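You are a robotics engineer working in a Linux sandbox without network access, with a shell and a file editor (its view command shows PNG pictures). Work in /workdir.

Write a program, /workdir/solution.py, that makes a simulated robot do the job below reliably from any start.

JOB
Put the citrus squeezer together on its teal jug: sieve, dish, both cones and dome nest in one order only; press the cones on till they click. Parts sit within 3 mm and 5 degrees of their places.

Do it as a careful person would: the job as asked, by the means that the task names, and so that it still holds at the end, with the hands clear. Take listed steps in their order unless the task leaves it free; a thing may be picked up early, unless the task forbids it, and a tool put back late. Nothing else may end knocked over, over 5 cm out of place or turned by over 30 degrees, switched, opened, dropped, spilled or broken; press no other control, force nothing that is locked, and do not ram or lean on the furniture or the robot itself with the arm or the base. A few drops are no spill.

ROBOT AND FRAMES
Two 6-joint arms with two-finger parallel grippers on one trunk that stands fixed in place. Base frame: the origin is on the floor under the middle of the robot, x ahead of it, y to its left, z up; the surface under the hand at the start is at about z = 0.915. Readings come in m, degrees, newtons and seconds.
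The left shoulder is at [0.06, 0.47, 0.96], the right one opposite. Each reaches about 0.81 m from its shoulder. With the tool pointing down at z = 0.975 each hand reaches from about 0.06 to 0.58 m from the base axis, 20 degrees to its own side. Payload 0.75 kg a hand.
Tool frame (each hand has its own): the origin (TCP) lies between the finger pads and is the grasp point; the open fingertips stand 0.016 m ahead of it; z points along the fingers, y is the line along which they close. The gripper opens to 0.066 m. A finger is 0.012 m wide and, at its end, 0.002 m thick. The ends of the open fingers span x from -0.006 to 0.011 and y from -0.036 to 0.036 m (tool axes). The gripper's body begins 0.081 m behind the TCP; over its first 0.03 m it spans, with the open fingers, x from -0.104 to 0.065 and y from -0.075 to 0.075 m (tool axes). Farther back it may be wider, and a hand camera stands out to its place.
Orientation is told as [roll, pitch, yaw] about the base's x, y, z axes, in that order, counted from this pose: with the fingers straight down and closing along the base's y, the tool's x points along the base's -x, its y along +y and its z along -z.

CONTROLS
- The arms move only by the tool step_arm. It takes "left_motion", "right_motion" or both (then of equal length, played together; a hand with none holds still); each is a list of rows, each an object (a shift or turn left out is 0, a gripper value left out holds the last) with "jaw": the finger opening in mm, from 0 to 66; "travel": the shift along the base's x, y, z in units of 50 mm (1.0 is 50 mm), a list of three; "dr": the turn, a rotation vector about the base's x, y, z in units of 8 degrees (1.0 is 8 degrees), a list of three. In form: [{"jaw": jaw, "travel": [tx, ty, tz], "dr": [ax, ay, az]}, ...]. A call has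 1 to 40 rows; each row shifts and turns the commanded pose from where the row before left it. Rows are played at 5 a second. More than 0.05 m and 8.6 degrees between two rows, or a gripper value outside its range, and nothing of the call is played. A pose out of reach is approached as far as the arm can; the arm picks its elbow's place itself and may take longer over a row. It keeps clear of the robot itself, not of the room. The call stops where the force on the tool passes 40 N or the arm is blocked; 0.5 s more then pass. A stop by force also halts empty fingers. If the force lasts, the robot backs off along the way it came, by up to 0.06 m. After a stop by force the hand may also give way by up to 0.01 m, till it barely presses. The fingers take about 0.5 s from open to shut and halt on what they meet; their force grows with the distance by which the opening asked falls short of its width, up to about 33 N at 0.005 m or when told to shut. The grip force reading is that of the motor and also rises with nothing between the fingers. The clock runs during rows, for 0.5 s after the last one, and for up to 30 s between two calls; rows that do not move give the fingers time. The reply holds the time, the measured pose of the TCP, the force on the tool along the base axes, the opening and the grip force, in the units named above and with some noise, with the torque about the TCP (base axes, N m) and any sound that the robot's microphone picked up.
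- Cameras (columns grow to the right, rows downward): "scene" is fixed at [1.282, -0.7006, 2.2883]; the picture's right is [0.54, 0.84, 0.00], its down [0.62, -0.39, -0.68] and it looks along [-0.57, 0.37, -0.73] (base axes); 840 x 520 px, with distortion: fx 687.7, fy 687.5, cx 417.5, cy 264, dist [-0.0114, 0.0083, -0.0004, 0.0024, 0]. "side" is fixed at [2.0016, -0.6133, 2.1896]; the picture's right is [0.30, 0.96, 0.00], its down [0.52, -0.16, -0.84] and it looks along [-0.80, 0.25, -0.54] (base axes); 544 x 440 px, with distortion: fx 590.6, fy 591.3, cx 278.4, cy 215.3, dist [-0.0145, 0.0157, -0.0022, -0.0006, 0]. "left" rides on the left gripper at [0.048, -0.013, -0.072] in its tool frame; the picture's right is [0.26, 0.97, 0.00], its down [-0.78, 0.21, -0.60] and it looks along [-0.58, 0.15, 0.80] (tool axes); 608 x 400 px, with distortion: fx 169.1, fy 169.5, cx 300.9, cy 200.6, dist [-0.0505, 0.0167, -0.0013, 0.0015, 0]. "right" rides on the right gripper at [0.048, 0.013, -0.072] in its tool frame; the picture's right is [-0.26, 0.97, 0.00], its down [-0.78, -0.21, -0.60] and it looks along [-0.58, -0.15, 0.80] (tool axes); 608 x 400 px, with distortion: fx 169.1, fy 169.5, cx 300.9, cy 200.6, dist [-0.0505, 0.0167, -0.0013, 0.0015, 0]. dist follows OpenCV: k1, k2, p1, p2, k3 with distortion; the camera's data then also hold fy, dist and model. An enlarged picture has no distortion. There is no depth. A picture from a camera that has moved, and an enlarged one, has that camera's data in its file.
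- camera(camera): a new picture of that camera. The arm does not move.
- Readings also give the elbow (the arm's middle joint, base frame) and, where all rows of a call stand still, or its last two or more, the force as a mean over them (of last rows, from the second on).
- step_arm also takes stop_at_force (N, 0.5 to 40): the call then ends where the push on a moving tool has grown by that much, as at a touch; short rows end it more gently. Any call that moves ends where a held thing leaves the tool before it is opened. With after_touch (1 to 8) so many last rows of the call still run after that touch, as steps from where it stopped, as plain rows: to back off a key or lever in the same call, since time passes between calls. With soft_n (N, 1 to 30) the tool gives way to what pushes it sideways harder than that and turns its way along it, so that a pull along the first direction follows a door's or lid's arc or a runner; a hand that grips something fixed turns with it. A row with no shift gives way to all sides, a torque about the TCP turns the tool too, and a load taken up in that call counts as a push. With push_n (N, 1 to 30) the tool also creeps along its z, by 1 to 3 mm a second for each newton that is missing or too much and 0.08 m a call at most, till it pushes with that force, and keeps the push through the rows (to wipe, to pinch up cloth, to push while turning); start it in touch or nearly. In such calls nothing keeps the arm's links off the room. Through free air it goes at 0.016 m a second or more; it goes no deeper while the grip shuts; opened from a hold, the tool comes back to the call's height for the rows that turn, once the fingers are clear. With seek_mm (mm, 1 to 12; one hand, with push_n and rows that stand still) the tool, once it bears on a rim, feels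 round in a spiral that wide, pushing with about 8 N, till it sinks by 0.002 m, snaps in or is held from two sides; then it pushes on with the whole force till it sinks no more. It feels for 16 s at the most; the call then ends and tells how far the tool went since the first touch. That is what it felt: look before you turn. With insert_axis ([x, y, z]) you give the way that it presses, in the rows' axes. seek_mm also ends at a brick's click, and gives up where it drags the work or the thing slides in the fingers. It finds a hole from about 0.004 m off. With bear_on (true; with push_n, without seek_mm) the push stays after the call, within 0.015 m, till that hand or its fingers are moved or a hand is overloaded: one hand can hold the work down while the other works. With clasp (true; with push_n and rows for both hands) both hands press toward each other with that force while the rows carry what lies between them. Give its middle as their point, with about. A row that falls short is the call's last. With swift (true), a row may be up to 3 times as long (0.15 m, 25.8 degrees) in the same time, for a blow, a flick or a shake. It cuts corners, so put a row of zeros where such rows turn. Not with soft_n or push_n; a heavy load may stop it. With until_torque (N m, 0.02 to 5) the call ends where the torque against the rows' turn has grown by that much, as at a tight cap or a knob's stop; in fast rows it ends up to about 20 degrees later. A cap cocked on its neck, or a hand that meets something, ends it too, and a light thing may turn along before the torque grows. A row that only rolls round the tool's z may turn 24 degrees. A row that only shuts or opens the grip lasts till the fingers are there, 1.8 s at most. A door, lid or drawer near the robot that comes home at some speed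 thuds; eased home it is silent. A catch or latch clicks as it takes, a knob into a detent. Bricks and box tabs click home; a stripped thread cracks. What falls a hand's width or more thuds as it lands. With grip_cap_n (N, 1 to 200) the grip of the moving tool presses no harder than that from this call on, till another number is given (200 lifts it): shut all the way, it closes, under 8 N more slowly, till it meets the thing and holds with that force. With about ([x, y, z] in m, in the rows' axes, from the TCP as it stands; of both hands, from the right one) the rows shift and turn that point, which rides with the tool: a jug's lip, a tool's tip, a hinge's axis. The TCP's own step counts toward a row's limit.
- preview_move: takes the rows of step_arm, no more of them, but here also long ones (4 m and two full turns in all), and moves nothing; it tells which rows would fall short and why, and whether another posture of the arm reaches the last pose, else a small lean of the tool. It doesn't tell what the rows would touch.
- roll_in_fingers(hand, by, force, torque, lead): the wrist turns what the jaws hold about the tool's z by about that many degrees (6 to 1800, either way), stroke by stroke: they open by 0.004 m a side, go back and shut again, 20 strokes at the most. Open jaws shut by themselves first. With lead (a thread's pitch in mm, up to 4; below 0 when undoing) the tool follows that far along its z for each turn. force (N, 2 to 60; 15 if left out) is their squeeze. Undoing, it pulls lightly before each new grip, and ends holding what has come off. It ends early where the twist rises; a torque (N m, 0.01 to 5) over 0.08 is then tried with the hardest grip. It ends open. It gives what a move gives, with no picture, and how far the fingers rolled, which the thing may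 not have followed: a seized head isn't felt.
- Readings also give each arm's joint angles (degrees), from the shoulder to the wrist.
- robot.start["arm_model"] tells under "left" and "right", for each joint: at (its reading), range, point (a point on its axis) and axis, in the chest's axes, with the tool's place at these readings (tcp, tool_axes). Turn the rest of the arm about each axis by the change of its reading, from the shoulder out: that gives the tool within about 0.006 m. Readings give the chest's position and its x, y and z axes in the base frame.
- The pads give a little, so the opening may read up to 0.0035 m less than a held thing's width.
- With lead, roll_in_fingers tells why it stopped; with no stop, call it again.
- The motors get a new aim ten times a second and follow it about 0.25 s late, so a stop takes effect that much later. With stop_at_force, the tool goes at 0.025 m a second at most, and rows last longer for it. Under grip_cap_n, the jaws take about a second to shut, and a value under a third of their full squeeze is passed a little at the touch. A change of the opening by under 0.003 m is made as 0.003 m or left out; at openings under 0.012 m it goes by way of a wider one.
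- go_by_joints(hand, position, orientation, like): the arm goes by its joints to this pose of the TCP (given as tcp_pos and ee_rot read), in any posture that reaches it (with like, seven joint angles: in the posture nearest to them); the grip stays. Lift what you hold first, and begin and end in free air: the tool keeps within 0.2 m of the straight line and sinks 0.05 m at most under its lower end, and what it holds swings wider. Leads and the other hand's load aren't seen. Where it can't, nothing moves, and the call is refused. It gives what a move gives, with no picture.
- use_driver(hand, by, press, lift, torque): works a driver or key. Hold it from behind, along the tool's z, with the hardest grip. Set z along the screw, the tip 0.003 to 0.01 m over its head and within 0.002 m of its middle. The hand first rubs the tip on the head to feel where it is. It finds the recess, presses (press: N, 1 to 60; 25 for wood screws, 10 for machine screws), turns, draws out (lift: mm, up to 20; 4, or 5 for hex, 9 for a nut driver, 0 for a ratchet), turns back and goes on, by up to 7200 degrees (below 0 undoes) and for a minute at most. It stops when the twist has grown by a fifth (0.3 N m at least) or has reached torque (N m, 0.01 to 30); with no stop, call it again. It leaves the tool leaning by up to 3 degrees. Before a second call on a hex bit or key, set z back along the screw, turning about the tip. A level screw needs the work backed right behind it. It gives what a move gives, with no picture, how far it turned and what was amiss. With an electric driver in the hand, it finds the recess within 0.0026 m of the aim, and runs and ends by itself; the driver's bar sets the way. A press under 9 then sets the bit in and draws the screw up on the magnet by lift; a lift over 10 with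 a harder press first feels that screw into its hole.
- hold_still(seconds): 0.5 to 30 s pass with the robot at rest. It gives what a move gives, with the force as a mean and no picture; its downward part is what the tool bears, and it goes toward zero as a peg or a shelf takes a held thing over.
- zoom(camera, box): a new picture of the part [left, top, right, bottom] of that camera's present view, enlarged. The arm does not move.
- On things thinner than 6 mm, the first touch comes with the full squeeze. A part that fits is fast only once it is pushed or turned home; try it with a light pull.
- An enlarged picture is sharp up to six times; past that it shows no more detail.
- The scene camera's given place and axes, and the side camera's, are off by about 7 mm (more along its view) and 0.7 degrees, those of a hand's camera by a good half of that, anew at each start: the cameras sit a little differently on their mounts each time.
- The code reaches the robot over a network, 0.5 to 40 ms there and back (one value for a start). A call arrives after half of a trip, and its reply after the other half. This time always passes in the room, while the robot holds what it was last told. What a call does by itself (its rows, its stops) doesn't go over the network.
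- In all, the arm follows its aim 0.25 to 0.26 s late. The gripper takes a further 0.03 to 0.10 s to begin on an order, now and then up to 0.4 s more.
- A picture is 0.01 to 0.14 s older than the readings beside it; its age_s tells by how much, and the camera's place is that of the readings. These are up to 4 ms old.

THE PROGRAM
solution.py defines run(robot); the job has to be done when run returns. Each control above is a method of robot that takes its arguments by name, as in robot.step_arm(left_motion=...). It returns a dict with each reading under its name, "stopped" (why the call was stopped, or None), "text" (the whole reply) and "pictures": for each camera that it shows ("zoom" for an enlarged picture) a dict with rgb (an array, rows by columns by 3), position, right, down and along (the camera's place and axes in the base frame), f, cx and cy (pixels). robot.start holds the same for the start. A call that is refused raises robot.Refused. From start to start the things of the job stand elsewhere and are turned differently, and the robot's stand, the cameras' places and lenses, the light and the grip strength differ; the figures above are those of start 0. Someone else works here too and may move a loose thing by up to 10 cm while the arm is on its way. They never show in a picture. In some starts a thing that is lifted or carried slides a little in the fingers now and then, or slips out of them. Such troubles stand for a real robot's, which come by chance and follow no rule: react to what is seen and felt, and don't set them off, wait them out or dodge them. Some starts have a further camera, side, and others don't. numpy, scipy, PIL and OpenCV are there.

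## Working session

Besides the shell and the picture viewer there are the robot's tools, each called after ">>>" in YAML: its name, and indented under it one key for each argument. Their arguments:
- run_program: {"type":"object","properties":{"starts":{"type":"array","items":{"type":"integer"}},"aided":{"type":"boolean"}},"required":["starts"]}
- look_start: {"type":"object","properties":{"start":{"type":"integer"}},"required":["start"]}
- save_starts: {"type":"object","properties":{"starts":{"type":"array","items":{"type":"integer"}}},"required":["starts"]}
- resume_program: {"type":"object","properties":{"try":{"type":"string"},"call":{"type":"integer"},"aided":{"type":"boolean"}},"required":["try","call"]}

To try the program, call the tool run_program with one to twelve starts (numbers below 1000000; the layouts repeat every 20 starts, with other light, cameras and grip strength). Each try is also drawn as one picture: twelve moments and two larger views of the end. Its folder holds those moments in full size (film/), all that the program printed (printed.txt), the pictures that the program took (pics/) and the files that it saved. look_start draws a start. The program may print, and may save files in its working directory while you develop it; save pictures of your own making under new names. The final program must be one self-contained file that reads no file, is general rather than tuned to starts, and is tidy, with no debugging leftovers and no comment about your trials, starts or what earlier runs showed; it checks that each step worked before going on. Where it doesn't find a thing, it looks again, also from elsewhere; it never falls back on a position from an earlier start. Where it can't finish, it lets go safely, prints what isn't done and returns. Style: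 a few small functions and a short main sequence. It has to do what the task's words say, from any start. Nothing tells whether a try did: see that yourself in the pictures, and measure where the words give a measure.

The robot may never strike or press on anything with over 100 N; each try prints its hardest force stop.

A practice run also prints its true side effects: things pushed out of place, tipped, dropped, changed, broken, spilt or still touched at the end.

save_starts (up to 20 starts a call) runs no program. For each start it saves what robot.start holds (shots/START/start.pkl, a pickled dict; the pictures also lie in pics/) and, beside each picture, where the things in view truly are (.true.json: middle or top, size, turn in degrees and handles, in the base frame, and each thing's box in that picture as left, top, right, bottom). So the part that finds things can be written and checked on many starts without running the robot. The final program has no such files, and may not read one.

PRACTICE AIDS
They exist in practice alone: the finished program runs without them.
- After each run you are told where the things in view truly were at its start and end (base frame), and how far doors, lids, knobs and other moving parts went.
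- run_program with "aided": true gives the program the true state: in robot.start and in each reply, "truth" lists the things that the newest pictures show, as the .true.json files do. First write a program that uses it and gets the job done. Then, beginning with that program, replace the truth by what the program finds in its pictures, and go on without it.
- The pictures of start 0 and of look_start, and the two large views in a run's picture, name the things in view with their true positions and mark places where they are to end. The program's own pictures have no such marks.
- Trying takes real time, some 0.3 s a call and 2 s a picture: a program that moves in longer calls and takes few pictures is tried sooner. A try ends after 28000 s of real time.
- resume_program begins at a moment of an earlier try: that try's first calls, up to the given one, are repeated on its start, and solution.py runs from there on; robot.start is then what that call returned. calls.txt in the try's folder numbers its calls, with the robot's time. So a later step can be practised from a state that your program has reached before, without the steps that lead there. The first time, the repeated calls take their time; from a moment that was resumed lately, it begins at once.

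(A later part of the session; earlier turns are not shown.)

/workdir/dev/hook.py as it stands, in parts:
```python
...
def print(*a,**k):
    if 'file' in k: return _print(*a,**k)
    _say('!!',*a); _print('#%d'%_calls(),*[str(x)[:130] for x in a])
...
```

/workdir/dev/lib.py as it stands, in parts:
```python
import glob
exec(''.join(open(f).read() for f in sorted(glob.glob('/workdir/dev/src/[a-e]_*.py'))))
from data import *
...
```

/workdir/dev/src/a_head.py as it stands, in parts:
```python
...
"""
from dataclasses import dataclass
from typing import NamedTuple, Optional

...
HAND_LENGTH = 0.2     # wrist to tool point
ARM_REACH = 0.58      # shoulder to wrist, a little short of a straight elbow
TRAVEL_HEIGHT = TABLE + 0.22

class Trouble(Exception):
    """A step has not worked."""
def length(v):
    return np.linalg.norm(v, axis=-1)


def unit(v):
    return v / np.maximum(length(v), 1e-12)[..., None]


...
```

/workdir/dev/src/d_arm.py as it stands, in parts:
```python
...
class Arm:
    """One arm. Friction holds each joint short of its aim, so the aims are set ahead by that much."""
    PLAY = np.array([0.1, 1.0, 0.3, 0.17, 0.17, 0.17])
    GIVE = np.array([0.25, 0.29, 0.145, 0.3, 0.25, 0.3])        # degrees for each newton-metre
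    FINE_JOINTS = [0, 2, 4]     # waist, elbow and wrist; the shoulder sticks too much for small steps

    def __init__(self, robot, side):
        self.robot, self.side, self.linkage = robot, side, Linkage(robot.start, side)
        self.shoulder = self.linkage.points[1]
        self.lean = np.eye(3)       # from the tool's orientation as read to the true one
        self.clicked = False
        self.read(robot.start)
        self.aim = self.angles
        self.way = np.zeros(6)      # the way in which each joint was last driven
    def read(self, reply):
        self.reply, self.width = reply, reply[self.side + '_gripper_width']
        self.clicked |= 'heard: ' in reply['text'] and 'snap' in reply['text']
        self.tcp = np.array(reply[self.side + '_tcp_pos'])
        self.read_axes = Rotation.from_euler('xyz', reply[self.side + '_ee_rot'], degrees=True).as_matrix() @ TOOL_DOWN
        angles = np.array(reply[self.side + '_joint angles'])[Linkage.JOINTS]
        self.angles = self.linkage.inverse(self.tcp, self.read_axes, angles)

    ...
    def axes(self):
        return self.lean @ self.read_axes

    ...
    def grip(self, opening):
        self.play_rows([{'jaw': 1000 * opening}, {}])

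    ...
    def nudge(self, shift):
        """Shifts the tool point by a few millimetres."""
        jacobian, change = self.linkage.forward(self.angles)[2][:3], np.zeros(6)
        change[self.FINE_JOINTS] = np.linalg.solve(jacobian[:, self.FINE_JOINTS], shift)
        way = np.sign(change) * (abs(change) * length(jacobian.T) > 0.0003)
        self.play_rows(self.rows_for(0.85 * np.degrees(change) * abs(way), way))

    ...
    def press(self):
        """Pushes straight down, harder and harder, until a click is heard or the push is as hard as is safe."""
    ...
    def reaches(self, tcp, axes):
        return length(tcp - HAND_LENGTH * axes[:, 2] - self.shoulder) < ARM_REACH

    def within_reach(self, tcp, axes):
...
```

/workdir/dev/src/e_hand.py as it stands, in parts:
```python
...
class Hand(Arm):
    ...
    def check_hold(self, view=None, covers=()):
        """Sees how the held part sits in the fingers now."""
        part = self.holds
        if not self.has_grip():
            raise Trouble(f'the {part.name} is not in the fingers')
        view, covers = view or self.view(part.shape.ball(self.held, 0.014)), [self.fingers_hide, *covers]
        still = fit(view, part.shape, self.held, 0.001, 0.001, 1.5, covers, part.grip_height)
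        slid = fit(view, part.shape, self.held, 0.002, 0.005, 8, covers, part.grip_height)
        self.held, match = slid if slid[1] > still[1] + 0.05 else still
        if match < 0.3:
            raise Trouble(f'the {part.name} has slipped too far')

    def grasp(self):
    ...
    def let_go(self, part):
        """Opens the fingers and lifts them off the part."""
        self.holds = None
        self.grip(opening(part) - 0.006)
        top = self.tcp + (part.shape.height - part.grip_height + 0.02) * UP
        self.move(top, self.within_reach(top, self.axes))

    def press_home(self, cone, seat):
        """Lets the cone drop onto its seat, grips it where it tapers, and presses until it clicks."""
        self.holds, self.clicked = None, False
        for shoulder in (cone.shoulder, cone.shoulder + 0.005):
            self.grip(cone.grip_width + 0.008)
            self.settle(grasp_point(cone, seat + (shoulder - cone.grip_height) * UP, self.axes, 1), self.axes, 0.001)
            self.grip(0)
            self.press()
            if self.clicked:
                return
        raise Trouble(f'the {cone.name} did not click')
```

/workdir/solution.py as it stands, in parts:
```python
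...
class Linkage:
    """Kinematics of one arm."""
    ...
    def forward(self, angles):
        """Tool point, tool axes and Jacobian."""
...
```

```bash
cd /workdir; cat dev/hook.py; cat dev/calls.py; for s in 0 1 2 3 4 8 11; do echo "== $s"; grep -n -B6 -A1 '!!' runs/019_start$s/fits.txt | cut -c1-170; done
```

```text
# ---- development hooks
np.set_printoptions(precision=1, suppress=True, linewidth=200)
_run, _fit, _R, _V = run, fit, None, {}
_N={'teal squeezer jug':'jug','white pulp sieve':'sieve','orange pip dish':'dish','clear dome':'dome','green lime cone':'lime cone','yellow lemon cone':'lemon cone'}
def _truth():
    z=[r for n,k,r in _R.log if n=='zoom'][-1]
    return {_N[t['name']]:t for t in z.get('truth',[]) if t['name'] in _N}
def _calls(): return sum(n not in('note','start') for n,_,_ in _R.log)
def _true(part, ring):
    t=_truth()
    if part.name not in t or ring.name not in t: return 'true ?'
    d=np.array(t[part.name]['centre'])-t[ring.name]['centre']; d[2]-=(part.shape.height-t[ring.name]['size'][2])/2+part.seat-ring.seat
    return 'true %s %s'%(d*1000,[t[p.name].get('tilt') for p in(part,ring)])
def _say(*b): print('#%d'%_calls(),*b,file=_F); _F.flush()
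_print=print
def print(*a,**k):
    if 'file' in k: return _print(*a,**k)
    _say('!!',*a); _print('#%d'%_calls(),*[str(x)[:130] for x in a])
def _wrap(cls,name):
    def deco(g):
        f=getattr(cls,name); setattr(cls,name,lambda s,*a,**k: g(f,s,*a,**k))
    return deco
@_wrap(Job,'gauge')
def _(f,job,h,*a):
    m=f(job,h,*a); _say('  gauge',h.holds.name,m*1000,'axes',np.degrees(h.held.axis[:2]),np.degrees(job.poses[job.base].axis[:2]),_true(h.holds,job.base),h.reply[h.side+'_contact_force']); return m
@_wrap(Job,'check_seated')
def _(f,job,h,part):
    try: f(job,h,part)
    finally: _say('  seated',part.name,(job.poses[part].foot-job.seat(part))*1000,np.degrees(job.poses[part].axis-job.poses[job.base].axis)[:2],_true(part,job.base))
@_wrap(Job,'pick')
def _(f,job,h,part,goal):
    _say('pick',part.name,h.side,job.plan(h,part,goal)); f(job,h,part,goal); _say(' picked',h.width,h.pose_in_hand.foot*1000,np.round(h.grasp(),1))
@_wrap(Hand,'check_hold')
def _(f,h,*a):
    old=h.held; f(h,*a); d=(h.held.at(h.holds.grip_height)-old.at(h.holds.grip_height))*1000; t=np.degrees(length(old.axis-h.held.axis))
    if length(d)>3 or t>4: print('slide',h.holds.name,d,'%.0f deg'%t)
@_wrap(Arm,'press')
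def _(f,h):
    a=len(_R.log); f(h)
    R=[r for n,k,r in _R.log[a-1:] if n=='step_arm']
    _say('  press',h.clicked,'w',h.width,'F',[round(r[h.side+'_contact_force'][2]) for r in R],'|F|max %.0f'%max(length(r[h.side+'_contact_force']) for r in R),'moved',(np.array(R[-2][h.side+'_tcp_pos'])-R[0][h.side+'_tcp_pos'])*1000)
@_wrap(Job,'free_hands')
def _(f,job):
    lost=[(h,h.holds,h.tcp.copy()) for h in job.hands if h.holds and not h.has_grip()]
    f(job)
    for h,part,tcp in lost:
        if 'truth' in _R.start:
            h.view(); t=_truth().get(part.name,{}); print('DROPPED',part.name,(tcp-TABLE*UP)*1000,t.get('centre'),t.get('tilt'))
def fit(view, shape, pose, aside, depth, tilt, covers=(), grip=None):
    out=_fit(view, shape, pose, aside, depth, tilt, covers, grip)
    k=sum(n=='zoom' for n,_,_ in _R.log)
    name=([p.name for p in (JUG,*ORDER) if p.shape is shape]+['fingers' if isinstance(shape,Fingers) else 'dish+lime' if shape.height<.05 else 'dish+lemon'])[0]
    img=_V.setdefault(k,view.rgb[...,::-1].astype(np.uint8).copy()); _V.pop(k-1,None)
    P,_=shape.edges(out[0],view.eye); ok=view.contains(view.project(P))
    for c in covers: ok&=~c(P,view.eye)
    if ok.sum()>=12:
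        o,s,J=edge_evidence(view,shape,out[0],0,8,covers)
        for (u,v),w in zip(view.project(P[ok]),(s*np.exp(-.5*o**2)).max(1)):
            cv2.circle(img,(int(u*16),int(v*16)),16,(0,255,0) if w>.5 else (0,255,255) if w>.2 else (0,0,255),-1,cv2.LINE_AA,4)
    n=sum(kk.get('k')==k for nn,kk,_ in _R.log if nn=='note')
    cv2.putText(img,'%d %s %.2f'%(k,name,out[1]),(5,50+22*n),0,.7,(255,0,255),2)
    _R.note(kind='fit',k=k,name=name,prior=tuple(pose),pose=tuple(out[0]),match=out[1],args=(aside,depth,tilt,grip),eye=view.eye,axes=view.axes,seen=int(ok.sum()))
    _print('[%d call %d] %s %.2f'%(k,_calls(),name,out[1]),out[0].foot*1000,(out[0].foot-pose.foot)*1000,np.degrees(out[0].axis[:2]),'%g'%(depth*1000),file=_F)
    cv2.imwrite('fit_%03d.jpg'%k,img)
    return out
def run(robot):
    global _R,_F
    _R=Rec(robot); _F=open('fits.txt','w')
    try: _run(_R)
    finally:
        _F.close(); _R.save()
import pickle,sys,numpy as np
np.set_printoptions(precision=1,suppress=True,linewidth=220)
log=[l for l in pickle.load(open(sys.argv[1]+'/log.pkl','rb')) if l[0]!='note']
a,b=int(sys.argv[2]),int(sys.argv[3])
for i,(n,k,r) in enumerate(log):
    if not a<=i<=b: continue
    if n=='zoom':
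        print(i,'zoom',[(t['name'].split()[-2],np.round(np.array(t['centre'])*1000).astype(int).tolist(),t.get('tilt')) for t in r.get('truth',[]) if len(sys.argv)>4 and sys.argv[4] in t['name']]); continue
    h='left' if 'left_motion' in k else 'right'
    rows=k.get(h+'_motion',[])
    tr=sum((np.array(x.get('travel',[0,0,0])) for x in rows),np.zeros(3))*50
    extra=[l for l in r['text'].split('\n') if not l.startswith(('left','right','chest','clock'))]
    print(i,'%.1f'%r['clock'],h[0],len(rows),tr,[x['jaw'] for x in rows if 'jaw' in x],{a:b for a,b in k.items() if 'motion' not in a} or '',np.array(r[h+'_tcp_pos'])*1000,r[h+'_contact_force'],r[h+'_gripper_width'],r[h+'_gripper_force'],extra or '')
== 0
10-[13 call 17] lemon cone 0.22 [ 589.3 -528.5  923.8] [13.3  3.5  8.8] [-0.4 -0.5] 15
11-#17 pick sieve right (np.float64(37.85830916970511), 20, 1)
12-[15 call 20] dome 0.56 [407.4  88.7 927.1] [ -6.6 -21.3  12.1] [ 1.1 -2.4] 15
13-[16 call 21] sieve 0.78 [ 450.4 -159.6  917.2] [ 2.4 -7.6  2.2] [0.3 0.1] 15
14-[17 call 24] sieve 0.77 [ 452.  -157.5  917.1] [ 0.5  1.7 -0.3] [ 0.4 -0.3] 7.5
15-[18 call 26] sieve 0.08 [ 453.1 -158.   915.4] [ 0.6 -0.2 -2. ] [ 0.8 -0.1] 3
16:#26 !! With the sieve: lost sight of the sieve.
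17-[20 call 32] jug 0.88 [467.7 242.6 914.2] [ 3.7  2.6 -0.8] [ 0.1 -0. ] 15
== 1
122-[68 call 187] dish 0.80 [491.3 -33.3 971. ] [-0.4 -1.2 -0.1] [-0.2 -0.1] 2
123-#187   gauge lime cone [0.  0.1 0.1] axes [0.5 0.9] [-0.2 -0.1] true [-1.  0.  1.] [1, 0] [11.8, 10.8, 7.2]
124-#203   press True w 0.0269 F [0, 18, 8, 15, 17, 21, -7] |F|max 24 moved [ 0.   0.1 -2.8]
125-#205 pick lemon cone left (np.float64(85.13310937537517), 40, 1)
126-[70 call 210] lemon cone 0.93 [410.4 213.2 914. ] [ 2.4  1.2 -1. ] [-0.2 -0.2] 15
127-[71 call 214] lemon cone 0.00 [410.4 213.2 913.9] [ 0.   0.1 -0. ] [-0. -0.] 7.5
128:#214 !! With the lemon cone: lost sight of the lemon cone.
129-[73 call 219] lemon cone 0.88 [345.1 189.  913.8] [ 3.1 -1.  -1.2] [ 0.2 -0.1] 15
== 2
53-[39 call 78] jug 0.78 [455.6 -59.6 910. ] [-0.3  0.1  0.2] [ 0.3 -0.2] 2
54-#78   seated sieve [-0.5 -0.3  1.2] [ 0.8 -0. ] true [-1.   0.  -0.5] [0, 0]
55-#78 pick dish left (np.float64(66.31622108201853), 35, 1)
56-[41 call 83] lime cone 0.73 [331.1 -80.2 913.9] [-0.9 -8.2 -1.1] [1.  0.6] 15
57-[42 call 84] dish 0.80 [506.2 122.8 911.3] [ 2.2  0.8 -3.7] [ 1.  -0.3] 15
58-[43 call 88] dish 0.11 [507.  115.9 917. ] [-3.  -5.9  4.6] [ 0.5 -0.4] 7.5
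59:#88 !! With the dish: lost sight of the dish.
60-[45 call 93] sieve 0.37 [436.8 -44.5 960.1] [  6.8 -10.5   6.1] [-1.4 -0.4] 15
== 3
20-[28 call 51] sieve 0.71 [ 354.4 -394.9  948.3] [-2.1 -1.1  1.1] [-0.7  1. ] 1
21-[28 call 51] sieve 0.71 [ 354.3 -394.8  948.4] [-2.1 -1.1  1.2] [-0.7  0.9] 5
22-#51  picked 0.0019 [  9.4 -34.2  26.4] [20.9  1. ]
23-[30 call 55] jug 0.87 [ 389.8 -205.8  918.7] [-0.2 -3.8  3.7] [ 0.  -0.1] 15
24-[31 call 56] sieve 0.74 [ 459.6 -310.  1024.3] [ 2.6  2.7 -0.8] [-0.3  0.1] 1
25-[31 call 56] sieve 0.75 [ 459.6 -310.  1024.3] [ 2.6  2.8 -0.8] [-0.4 -0.1] 5
26:#56 !! slide sieve [ 1.6  1.7 -0.7] 7 deg
27-[32 call 59] sieve 0.74 [ 389.2 -206.1  990.9] [-1.1 -1.  -0.1] [-0.2 -0.2] 1
--
115-#194   gauge lime cone [0.1 0.  2.5] axes [-1.  -0.9] [ 0.5 -0.4] true [0. 0. 3.] [1, 0] [5.0, 5.0, 3.5]
116-#206   press True w 0.027 F [0, 10, 7, 10, 18, 20, 24, 0] |F|max 25 moved [ 0.2  0.  -2.1]
117-#208 pick lemon cone right (np.float64(87.77800425741125), 30, 1)
118-[69 call 212] lemon cone 0.83 [ 511.2 -164.   919. ] [ 1.2 -0.   4. ] [-0.7 -1. ] 15
119-[70 call 215] lemon cone 0.77 [ 519.6 -158.8  918.2] [ 8.4  5.2 -0.8] [-0.   0.1] 7.5
120-[71 call 218] lemon cone 0.02 [ 519.5 -159.1  917.9] [-0.1 -0.3 -0.3] [0. 0.] 3
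121:#218 !! With the lemon cone: lost sight of the lemon cone.
122-[73 call 224] lemon cone 0.13 [ 580.3 -148.   917. ] [10.3  4.   2. ] [-1.4 -0.8] 15
== 4
7-[9 call 12] lemon cone 0.76 [420.8 -31.9 913.5] [ 2.8 -3.9 -1.5] [-1.2  2.3] 15
8-[10 call 15] fingers 0.93 [ 2.  -3.7  1.3] [ 2.  -3.7  1.3] [-0. -0.] 6
9-[12 call 17] jug 0.84 [ 453.1 -215.9  915.1] [-0.9 -1.9  0.1] [-0.4  0.8] 15
10-#17 pick sieve right (np.float64(60.01714701559914), 25, -1)
11-[14 call 20] sieve 0.82 [517.5 -47.2 914.2] [-0.5  0.8 -0.8] [0.2 0.1] 15
12-[15 call 24] sieve 0.13 [519.1 -48.6 909.5] [ 1.  -1.7 -4.9] [ 0.1 -0.1] 7.5
13:#24 !! With the sieve: lost sight of the sieve.
14-[17 call 30] sieve 0.74 [538.6  17.  912.2] [ 16.6 -13.   -2.8] [-0.  -0.3] 15
== 8
45-[34 call 66] sieve 0.81 [486.7 -72.7 954.9] [-0.6 -0.   1.3] [0.3 0.6] 2
46-[34 call 66] jug 0.77 [486.8 -73.5 914.8] [-0.2 -0.2  0.2] [0.5 1.1] 2
47-#66   seated sieve [-0.4  0.1  1.1] [-0.2 -0.5] true [ 0.   0.  -0.5] [0, 0]
48-#66 pick dish left (np.float64(86.68931914147669), 20, 1)
49-[36 call 71] dish 0.80 [460.6  91.6 912.3] [-1.4 -0.4 -2.7] [ 0.3 -0.2] 15
50-[37 call 75] dish 0.13 [467.6  83.  908.6] [ 5.8 -7.8 -4. ] [-0.3 -0.1] 7.5
51:#75 !! With the dish: lost sight of the dish.
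52-[39 call 80] dish 0.73 [426.2  33.7 911.7] [-1.8 -6.3 -3.3] [0.3 0.1] 15
== 11
7-[9 call 14] fingers 0.89 [ 5.9 -0.4 -5.7] [ 5.9 -0.4 -5.7] [0. 0.] 6
8-[11 call 16] jug 0.85 [ 475.5 -186.5  910. ] [ 3.5  3.5 -5. ] [1.  1.2] 15
9-[12 call 17] sieve 0.82 [ 466.3 -317.7  913.9] [ 2.3  4.3 -1.1] [0.2 0. ] 15
10-#17 pick sieve right (np.float64(48.6252179064112), 20, -1)
11-[14 call 20] sieve 0.80 [ 463.5 -317.   914.6] [-0.5  1.  -0.4] [ 0.5 -0.4] 15
12-[15 call 23] sieve 0.11 [ 464.2 -310.5  920.8] [-1.1  8.   6. ] [0.5 0.1] 7.5
13:#23 !! With the sieve: lost sight of the sieve.
14-[17 call 29] lemon cone 0.02 [ 327.9 -236.3  915.6] [3.9 1.7 0.6] [-0.2 -0. ] 15
--
172-[105 call 356] dome 0.60 [ 482.2 -184.2 1013.6] [ 0.  -0.4 -0.1] [ 0.1 -0. ] 1
173-[105 call 356] dome 0.60 [ 482.2 -184.2 1013.6] [ 0.  -0.4 -0.1] [ 0.1 -0. ] 5
174-[105 call 356] dish+lemon 0.59 [ 483.1 -185.   966.1] [ 0.1 -0.5 -0.5] [-0.3  0.2] 4
175-#356   gauge dome [-0.8  0.8 33.5] axes [ 0.1 -0. ] [-0.3  0.2] true [ 0.   1.  33.5] [0, 0] [15.9, 9.7, 5.8]
176-[106 call 363] dome 0.61 [ 484.3 -183.8  987. ] [ 0.4  0.8 -3.6] [-1.  -0.8] 1
177-[106 call 363] dome 0.61 [ 484.3 -183.8  986.9] [ 0.4  0.8 -3.7] [-0.9 -0.8] 5
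178:#363 !! slide dome [-0.1  0.2 -3.6] 1 deg
179-[106 call 363] dish+lemon 0.55 [ 482.8 -185.3  966.5] [-0.3 -0.3  0.4] [-0.3  0.4] 2
--
189-[109 call 376] dome 0.64 [ 484.  -183.7  990.8] [ 0.  -0.1  0.3] [-1. -1.] 1
190-[109 call 376] dome 0.64 [ 484.  -183.7  990.8] [ 0.  -0.1  0.3] [-1. -1.] 5
191-[109 call 376] dish+lemon 0.50 [ 482.5 -185.   966.5] [ 0.  -0.2 -0.1] [0.  0.2] 2
192-#376   gauge dome [ 1.5  1.3 10.3] axes [-1. -1.] [0.  0.2] true [ 1.   1.  10.5] [1, 0] [2.7, 1.6, -0.3]
193-[110 call 386] dome 0.58 [ 476.  -189.1  985.1] [-4.4 -2.9 -0.4] [3.6 1.9] 1
194-[110 call 386] dome 0.58 [ 475.9 -189.1  985.1] [-4.5 -2.9 -0.4] [3.7 2. ] 5
195:#386 !! slide dome [-0.6 -0.5 -0.5] 5 deg
196-[110 call 386] dish+lemon 0.51 [ 478.  -188.   968.1] [-4.5 -3.   1.6] [0.5 0.3] 2
```

```bash
cd /workdir; cat > dev/moves.py <<'E'
import pickle,sys,numpy as np,glob
np.set_printoptions(precision=0,suppress=True,linewidth=220)
for run in sys.argv[1:]:
    log=[l for l in pickle.load(open(run+'/log.pkl','rb')) if l[0]!='note']
    last={}
    for i,(n,k,r) in enumerate(log):
        if n!='step_arm':
            pass
        if n=='step_arm':
            tc={h:np.array(r[h+'_tcp_pos']) for h in('left','right')}; w={h:r[h+'_gripper_width'] for h in tc}
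        for t in r.get('truth',[]) if n in('zoom','start') else []:
            c=np.array(t['centre']); nm=t['name']
            if nm in last and np.linalg.norm((c-last[nm][0])[:2])>0.006 and abs(c[2]-last[nm][0][2])<0.003 and c[2]<0.95:
                h=min(tc,key=lambda h:np.linalg.norm(tc[h]-last[nm][0]))
                print(run,nm,'calls',last[nm][1],i,'moved',(c-last[nm][0])*1000,'tcp rel before',(last[nm][2][h]-last[nm][0])*1000 if last[nm][2] else '', 'after',(tc[h]-last[nm][0])*1000)
            last[nm]=(c,i,dict(tc) if i else None)
E
python dev/moves.py runs/018_start* runs/019_start*
```

```text
runs/018_start13 white pulp sieve calls 25 28 moved [ -8. -22.   1.] tcp rel before [-32. -13. 206.] after [-22.  27.  62.]
runs/018_start13 white pulp sieve calls 28 36 moved [-12. -36.  -1.] tcp rel before [-14.  49.  61.] after [-17.  36.  35.]
runs/019_start0 white pulp sieve calls 21 24 moved [10.  3.  1.] tcp rel before [-27. -21. 208.] after [-21.  23.  64.]
runs/019_start0 white pulp sieve calls 24 26 moved [50. 16. -1.] tcp rel before [-31.  20.  63.] after [-31.  22.  37.]
runs/019_start1 yellow lemon cone calls 210 214 moved [-65. -23.   0.] tcp rel before [-16.  23. 184.] after [-7.  6. 72.]
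runs/019_start11 white pulp sieve calls 20 23 moved [-40. -27.   0.] tcp rel before [-28.  -9. 211.] after [ 11. -32.  60.]
runs/019_start11 white pulp sieve calls 23 28 moved [-22. -14.   0.] tcp rel before [51. -5. 60.] after [-124. -128.  237.]
runs/019_start2 orange pip dish calls 84 88 moved [-7. 85.  0.] tcp rel before [-53.  28. 195.] after [ 0.  5. 58.]
runs/019_start3 yellow lemon cone calls 212 215 moved [15. 18.  0.] tcp rel before [-47. -28. 193.] after [-3.  3. 74.]
runs/019_start3 yellow lemon cone calls 215 218 moved [31. 39.  0.] tcp rel before [-18. -15.  74.] after [ -8. -10.  52.]
runs/019_start4 white pulp sieve calls 20 24 moved [10. 62.  0.] tcp rel before [-57. -53. 206.] after [ 13. -26.  58.]
runs/019_start8 orange pip dish calls 71 75 moved [-34. -57.   0.] tcp rel before [-31.  34. 194.] after [ 7. 10. 59.]
```

```bash
cd /workdir; python dev/calls.py runs/019_start5 168 215 lime | cut -c1-220; grep -n -B3 -A25 '!!' runs/019_start5/fits.txt | cut -c1-170 | head -60
```

```text
168 171.2 l 10 [  18.6   -5.3 -132.9] []  [442.7 215.3 998. ] [1.5, -1.7, 5.4] 0.0435 0.1 
169 172.0 l 1 [ 6.5 -3.5 -0. ] []  [446.1 214.2 989.8] [-8.5, 7.1, -0.9] 0.0435 0.0 
170 172.7 l 1 [ 2.2  4.4 10.5] []  [449.2 216.5 993.1] [-3.7, 2.2, -5.2] 0.0435 0.0 
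171 zoom [('lime', [455, 211, 932], 0)]
172 173.8 l 2 [ -5.5  -5.2 -36.2] []  [447.  211.4 971.9] [2.3, -0.3, 5.4] 0.0435 0.1 
173 174.5 l 1 [-0.2  1.9  5.4] []  [446.3 211.6 968.9] [6.6, -5.1, 1.1] 0.0435 0.1 
174 175.2 l 1 [2.3 1.3 1.7] []  [447.2 213.4 967.7] [4.4, -1.7, -1.5] 0.0435 0.0 
175 zoom [('lime', [455, 211, 932], 0)]
176 176.3 l 2 [ -5.1  -5.6 -39.2] []  [444.5 208.4 939.7] [3.0, -1.6, 4.8] 0.0435 0.0 
177 177.0 l 1 [-9.4 -5.9  2.6] []  [443.  207.1 938.8] [3.3, -1.1, 5.2] 0.0435 0.0 
178 177.8 l 1 [ 1.2  1.4 -0.9] []  [441.3 208.5 935.6] [-2.9, 1.7, 2.2] 0.0435 0.0 
179 178.8 l 1 [-2.1  0.7 -2.6] []  [438.2 209.6 930.8] [-5.2, 2.2, 0.9] 0.0435 0.0 
180 179.6 l 1 [-6.6  1.5 -5.7] []  [437.6 210.1 931. ] [1.9, -1.0, 1.8] 0.0435 0.3 
181 180.6 l 2 [-16.2  15.8 -21.5] []  [428.8 215.9 930.7] [9.9, -9.8, 13.4] 0.0429 0.0 
182 181.7 l 2 [-11.3  37.8 -35.4] []  [428.2 217.9 931.1] [-0.5, 0.8, 1.1] 0.0435 0.0 ['stops so far: 1, the hardest at 47 N', 'stopped in row 2 (left hand): the force on the tool passed its limit at 47 N (the readings a
183 182.8 l 2 [0. 0. 0.] [55.49999999999999]  [429.2 217.2 932.1] [4.9, -4.5, 2.8] 0.0554 0.0 ['stops so far: 1, the hardest at 47 N']
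184 185.6 l 11 [  2.3  -2.1 197. ] []  [ 430.4  214.1 1127.5] [-8.3, 6.1, -7.5] 0.0554 0.2 ['stops so far: 1, the hardest at 47 N']
185 187.5 l 7 [-58.2  25.3   8.3] []  [ 373.3  241.6 1138.4] [-9.3, 6.6, -8.8] 0.0554 0.0 ['stops so far: 1, the hardest at 47 N']
186 zoom [('lime', [454, 209, 932], 0)]
187 zoom [('lime', [454, 209, 932], 0)]
188 190.6 l 9 [  38.8 -159.3   -4.7] []  [ 412.3   82.  1131.3] [-11.8, 14.3, -9.8] 0.0554 0.2 ['stops so far: 1, the hardest at 47 N']
189 zoom [('lime', [454, 209, 932], 0)]
190 zoom [('lime', [454, 209, 932], 0)]
191 193.4 l 8 [ 10.8 150.6  15.2] []  [ 428.7  225.2 1139.8] [12.4, -8.8, 7.4] 0.0554 0.0 ['stops so far: 1, the hardest at 47 N']
192 zoom [('lime', [454, 209, 932], 0)]
193 zoom [('lime', [454, 209, 932], 0)]
194 194.8 l 2 [0. 0. 0.] [43.0]  [ 427.8  226.5 1139.3] [13.4, -8.1, 9.8] 0.0435 0.1 ['stops so far: 1, the hardest at 47 N']
195 196.9 l 8 [  27.3  -20.1 -159.4] []  [450.7 210.3 994. ] [1.7, -2.0, 5.5] 0.0435 0.0 ['stops so far: 1, the hardest at 47 N']
196 zoom [('lime', [454, 209, 932], 0)]
197 198.0 l 2 [  2.1   0.9 -22.7] []  [452.7 210.9 972.1] [1.7, -1.5, 4.9] 0.0435 0.0 ['stops so far: 1, the hardest at 47 N']
198 zoom [('lime', [454, 209, 932], 0)]
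199 199.0 l 2 [ -1.   -1.4 -32. ] []  [452.1 211.4 941. ] [1.6, -1.3, 4.8] 0.0435 0.1 ['stops so far: 1, the hardest at 47 N']
200 199.8 l 1 [ 1.4 -0.5  7.3] []  [453.2 210.7 940. ] [6.9, -3.8, 2.7] 0.0435 0.1 ['stops so far: 1, the hardest at 47 N']
201 zoom [('lime', [454, 209, 932], 0)]
202 200.6 l 1 [ 0.1 -0.2 -4.3] []  [453.  210.  935.2] [7.9, -5.5, 2.2] 0.0435 0.1 ['stops so far: 1, the hardest at 47 N']
203 201.7 l 2 [0. 0. 0.] [0]  [452.7 210.3 934.7] [2.2, -1.2, -0.6] 0.0289 31.1 ['stops so far: 1, the hardest at 47 N']
204 202.6 l 2 [ 1.  -1.2 41.5] []  [452.4 210.4 961.1] [-1.2, 1.2, -8.8] 0.0289 30.8 ['stops so far: 1, the hardest at 47 N']
205 zoom [('lime', [453, 209, 959], 0)]
206 204.3 l 5 [-2.9  2.  94.5] []  [ 452.5  210.6 1056.3] [-0.8, 0.5, -7.1] 0.0289 30.8 ['stops so far: 1, the hardest at 47 N']
207 207.7 l 14 [-112.5 -240.4  -17.8] []  [ 340.   -29.  1052.6] [-9.1, 17.4, -8.9] 0.0286 31.3 ['stops so far: 1, the hardest at 47 N']
208 zoom [('lime', [339, -31, 1051], 2)]
209 zoom [('lime', [340, -31, 1051], 2)]
210 209.7 l 5 [88.3 33.6 -0.2] []  [ 427.5    4.4 1052.2] [-14.2, 17.0, -8.6] 0.0286 31.0 ['stops so far: 1, the hardest at 47 N']
211 211.5 l 5 [  0.1  -1.1 -99.3] []  [427.2   5.1 959.3] [0.3, -0.6, 4.0] 0.0286 31.1 ['stops so far: 1, the hardest at 47 N']
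212 212.2 l 1 [ 2.  -1.3  7.9] []  [428.6   3.7 957.7] [6.0, -5.6, 2.7] 0.0286 30.7 ['stops so far: 1, the hardest at 47 N']
213 212.9 l 1 [ 0.1  0.  -2.1] []  [429.3   3.6 956.2] [6.5, -8.1, 4.2] 0.0286 30.7 ['stops so far: 1, the hardest at 47 N']
214 213.7 l 1 [-1.4 -0.6 -2.1] []  [428.5   2.8 954.4] [4.3, -3.7, 3.4] 0.0286 31.2 ['stops so far: 1, the hardest at 47 N']
215 214.4 l 1 [ 1.7  2.  -2.1] []  [428.4   2.9 952.7] [5.9, -9.0, 4.7] 0.0286 30.4 ['stops so far: 1, the hardest at 47 N']
90-[56 call 166] lime cone 0.88 [456.7 209.9 913. ] [ 2.7 -0.1 -2. ] [0.2 0.4] 15
91-[57 call 171] lime cone 0.63 [456.3 208.2 912.3] [-0.4 -1.7 -0.7] [-0.   1.1] 7.5
92-[58 call 175] lime cone 0.62 [455.7 207.4 912.5] [-0.6 -0.8  0.2] [0.7 1.1] 3
93:#182 !! With the lime cone: stopped in row 2 (left hand): the force on the tool passed its limit at 47 N (the readings are from after the stop); the commanded pose is 
94-[60 call 187] lime cone 0.89 [455.7 207.7 913. ] [ 3.7 -2.3 -2. ] [-0.  1.] 15
95-[62 call 190] dish 0.76 [ 333.2 -159.3  965.4] [-4.8 -1.3 -2.6] [-0.3  0. ] 15
96-#190 pick lime cone left (np.float64(93.82182474808691), 20, 1)
97-[64 call 193] lime cone 0.91 [454.  208.2 913.5] [ 4.  -1.8 -1.5] [-0.2  0.5] 15
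98-[65 call 196] lime cone 0.81 [454.8 208.9 913.5] [0.8 0.7 0. ] [0.4 0. ] 7.5
99-[66 call 198] lime cone 0.77 [455.3 209.1 913.2] [ 0.4  0.2 -0.3] [-0.3  0.2] 3
100-[67 call 201] lime cone 0.71 [455.4 208.7 913.1] [ 0.2 -0.4 -0.1] [0.1 0.6] 3
101-[68 call 205] lime cone 0.66 [454.8 208.9 939.5] [-0.1  0.3 -0. ] [ 0.4 -0.3] 1
102-[68 call 205] lime cone 0.66 [454.8 208.9 939.4] [-0.1  0.3 -0.1] [ 0.7 -0.4] 5
103-#205  picked 0.0289 [ 5.1  0.2 21.2] [21.5  1. ]
104-[70 call 209] lime cone 0.59 [ 342.7  -32.2 1031.4] [ 0.1 -0.3  0.3] [-2.3  1.2] 1
105-[70 call 209] lime cone 0.62 [ 342.7  -32.2 1032. ] [ 0.1 -0.3  0.9] [-4.7  3. ] 5
106-#232 pick lime cone right (np.float64(83.14015930796876), 20, 1)
107-[72 call 237] lime cone 0.87 [422.8   4.8 914.6] [ 2.8  2.8 -0.4] [-0.8 -0.1] 15
108-[73 call 240] lime cone 0.72 [428.4   4.8 915.6] [5.6 0.  1.1] [ 0.5 -0.2] 7.5
109-[74 call 245] lime cone 0.75 [428.7   3.8 916.6] [ 0.3 -1.   1. ] [-0.1 -0.2] 3
110-[75 call 248] lime cone 0.59 [429.2   3.4 915.3] [ 0.4 -0.4 -1.4] [-0.2 -0.2] 3
111-[76 call 254] lime cone 0.56 [429.    3.7 939.3] [ 1.   0.2 -0. ] [0.5 0.7] 1
112-[76 call 254] lime cone 0.55 [429.    3.7 939.3] [ 1.1  0.2 -0.1] [0.4 0.9] 5
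113-#254  picked 0.0286 [ 5.  -1.1 20.9] [25.2  1. ]
114-[78 call 258] lemon cone 0.08 [641.9 112.1 912. ] [-6.1  2.1 -3. ] [-0.  0.] 15
115-[79 call 259] dish 0.80 [ 329.8 -159.1  968.8] [-4.2  0.9  0.8] [ 0. -0.] 15
116-[80 call 260] lime cone 0.51 [ 404.4 -214.  1041.1] [-1.4 -0.9 -0.6] [4.9 6.6] 1
117-[80 call 260] lime cone 0.51 [ 404.2 -214.1 1041. ] [-1.5 -1.  -0.7] [5.8 7.4] 5
118-[81 call 263] lime cone 0.53 [ 329.5 -157.5 1021.8] [0.6 0.9 0.4] [ 0.1 -0.3] 1
```

```bash
cd /workdir; grep -n "pick lime" runs/019_start5/fits.txt; python - <<'E'
import pickle,numpy as np,glob,sys
sys.path.insert(0,'.')
np.set_printoptions(precision=1,suppress=True,linewidth=220)
log=[l for l in pickle.load(open('runs/019_start5/log.pkl','rb')) if l[0]!='note']
for i in range(168,184):
    n,k,r=log[i]
    if n=='step_arm': print(i,r['left_joint angles'],r['left_ee_rot'],r['left_tcp_pos'])
import solution as S
# condition of the fine-joint jacobian over all low poses
for run in sorted(glob.glob('runs/019_start*')):
    log=[l for l in pickle.load(open(run+'/log.pkl','rb')) if l[0]!='note']
    L={h:S.Linkage(log[0][2],h) for h in('left','right')}
    w=[]
    for n,k,r in log:
        if n=='step_arm':
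            h='left' if 'left_motion' in k else 'right'
            a=np.array(r[h+'_joint angles'])[S.Linkage.JOINTS]
            J=L[h].forward(a)[2][:3][:,[0,2,4]]
            if r[h+'_tcp_pos'][2]<1.06: w.append((np.linalg.svd(J)[1][-1],a[4]))
    w=np.array(w); i=w[:,0].argmin()
    print(run,'min sv %.3f wrist %.1f'%tuple(w[i]), 'wrist range',w[:,1].min(),w[:,1].max())
E
```

```text
89:#161 pick lime cone left (np.float64(108.82436502367564), 50, 1)
96:#190 pick lime cone left (np.float64(93.82182474808691), 20, 1)
106:#232 pick lime cone right (np.float64(83.14015930796876), 20, 1)
168 [33.6, -3.6, 0.0, 120.1, 0.5, 14.5, -2.1] [1.7, -49.0, -36.1] [0.4427, 0.2153, 0.998]
169 [33.6, -2.2, 0.0, 120.1, -0.9, 13.4, 0.0] [1.1, -48.7, -34.8] [0.4461, 0.2142, 0.9898]
170 [33.4, -2.2, 0.0, 119.1, -3.4, 15.0, 2.8] [1.4, -48.2, -34.1] [0.4492, 0.2165, 0.9931]
172 [33.9, -0.1, 0.0, 121.6, -2.4, 9.7, 1.8] [1.0, -48.9, -34.8] [0.447, 0.2114, 0.9719]
173 [33.6, 0.1, 0.0, 122.9, 2.6, 7.0, -3.3] [0.5, -50.1, -34.8] [0.4463, 0.2116, 0.9689]
174 [33.3, 0.0, 0.0, 123.2, 3.9, 6.6, -4.8] [0.6, -50.3, -34.7] [0.4472, 0.2134, 0.9677]
176 [34.2, 3.6, 0.0, 124.6, 1.8, 2.7, -1.9] [0.0, -49.2, -34.4] [0.4445, 0.2084, 0.9397]
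177 [34.4, 3.6, 0.0, 124.7, 1.4, 2.6, -1.4] [-0.1, -49.1, -34.4] [0.443, 0.2071, 0.9388]
178 [34.4, 3.7, 0.0, 124.7, 1.0, 3.5, -1.2] [0.2, -48.1, -34.7] [0.4413, 0.2085, 0.9356]
179 [34.1, 3.9, 0.0, 124.7, 10.9, 4.9, -11.7] [-0.1, -46.6, -35.2] [0.4382, 0.2096, 0.9308]
180 [33.9, 3.9, 0.0, 123.8, 12.5, 7.3, -13.6] [-0.4, -45.2, -35.6] [0.4376, 0.2101, 0.931]
181 [34.7, 2.5, 0.0, 123.9, -1.3, 11.6, -0.3] [1.6, -42.1, -36.7] [0.4288, 0.2159, 0.9307]
182 [35.2, 2.5, 0.0, 122.8, -6.7, 14.6, 6.3] [1.8, -40.2, -35.4] [0.4282, 0.2179, 0.9311]
183 [35.1, 2.5, 0.0, 122.9, -6.6, 14.1, 6.1] [1.8, -40.7, -35.5] [0.4292, 0.2172, 0.9321]
runs/019_start0 min sv 0.074 wrist 38.6 wrist range 38.6 82.4
runs/019_start1 min sv 0.020 wrist 10.2 wrist range 10.2 71.3
runs/019_start10 min sv 0.077 wrist 40.5 wrist range 40.5 83.3
runs/019_start11 min sv 0.079 wrist 41.5 wrist range 41.5 87.9
runs/019_start2 min sv 0.057 wrist 29.5 wrist range 29.5 88.4
runs/019_start3 min sv 0.040 wrist 20.8 wrist range 20.8 84.4
runs/019_start4 min sv 0.054 wrist 28.2 wrist range 28.2 81.8
runs/019_start5 min sv 0.004 wrist 2.3 wrist range -8.9 79.3
runs/019_start6 min sv 0.044 wrist 22.9 wrist range 22.9 83.1
runs/019_start7 min sv 0.064 wrist 33.5 wrist range 33.5 88.4
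runs/019_start8 min sv 0.014 wrist 7.4 wrist range 7.4 93.2
runs/019_start9 min sv 0.007 wrist 3.8 wrist range 3.8 80.9
```

```bash
cd /workdir; cp -r dev/src dev/src_019; python - <<'E'
import re
def sub(f,a,b):
    s=open(f).read(); assert s.count(a)==1,(f,a,s.count(a)); open(f,'w').write(s.replace(a,b))
A,D,H,J=['dev/src/'+n for n in('a_head.py','d_arm.py','e_hand.py','f_job.py')]
sub(A,"from dataclasses import dataclass\n","from contextlib import suppress\nfrom dataclasses import dataclass, replace\n")
sub(A,"ARM_REACH = 0.58      # shoulder to wrist, a little short of a straight elbow\n","ARM_LENGTH = 0.606    # shoulder to wrist with the elbow straight\n")
sub(D,"< ARM_REACH\n","""< 0.957 * ARM_LENGTH

    def wrist_bend(self, tcp, axes):
        \"\"\"By how much the tool would point more steeply down than the forearm.\"\"\"
        wrist = tcp - HAND_LENGTH * axes[:, 2] - self.shoulder
        forearm = np.arcsin(unit(wrist)[2]) - np.arccos(min(length(wrist) / ARM_LENGTH, 1))
        return np.degrees(forearm - np.arcsin(axes[2, 2].clip(-1, 1)))
""")
sub(D,"    FINE_JOINTS = [0, 2, 4]     # waist, elbow and wrist; the shoulder sticks too much for small steps\n","")
sub(D,'''        """Shifts the tool point by a few millimetres."""
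        jacobian, change = self.linkage.forward(self.angles)[2][:3], np.zeros(6)
        change[self.FINE_JOINTS] = np.linalg.solve(jacobian[:, self.FINE_JOINTS], shift)
''','''        """Shifts the tool point by a few millimetres. The shoulder sticks most, so it serves only for a straight wrist."""
        jacobian, change = self.linkage.forward(self.angles)[2][:3], np.zeros(6)
        joints = [0, 2, 4] if abs(self.angles[4]) > 12 else [0, 1, 2]
        change[joints] = np.linalg.solve(jacobian[:, joints], shift)
''')
sub(H,"""        self.held, match = slid if slid[1] > still[1] + 0.05 else still
        if match < 0.3:
            raise Trouble(f'the {part.name} has slipped too far')
""","""        pose, match = slid if slid[1] > still[1] + 0.05 else still
        if match < 0.3:
            raise Trouble(f'the {part.name} has slipped too far')
        self.held = pose
""")
sub(H,"""        self.holds, self.clicked = None, False
        for shoulder in (cone.shoulder, cone.shoulder + 0.005):
            self.grip(cone.grip_width + 0.008)
""","""        self.holds = None
        for shoulder in (cone.shoulder, cone.shoulder + 0.005):
            if self.clicked:
                return
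            self.grip(cone.grip_width + 0.008)
""")
sub(H,"""            self.press()
            if self.clicked:
                return
        raise Trouble(f'the {cone.name} did not click')
""","""            self.press()
""")
E
grep -n "" dev/src/e_hand.py | tail -14
```

```text
124:        self.move(top, self.within_reach(top, self.axes))
125:
126:    def press_home(self, cone, seat):
127:        """Lets the cone drop onto its seat, grips it where it tapers, and presses until it clicks."""
128:        self.holds = None
129:        for shoulder in (cone.shoulder, cone.shoulder + 0.005):
130:            if self.clicked:
131:                return
132:            self.grip(cone.grip_width + 0.008)
133:            self.settle(grasp_point(cone, seat + (shoulder - cone.grip_height) * UP, self.axes, 1), self.axes, 0.001)
134:            self.grip(0)
135:            self.press()
136:
137:
```

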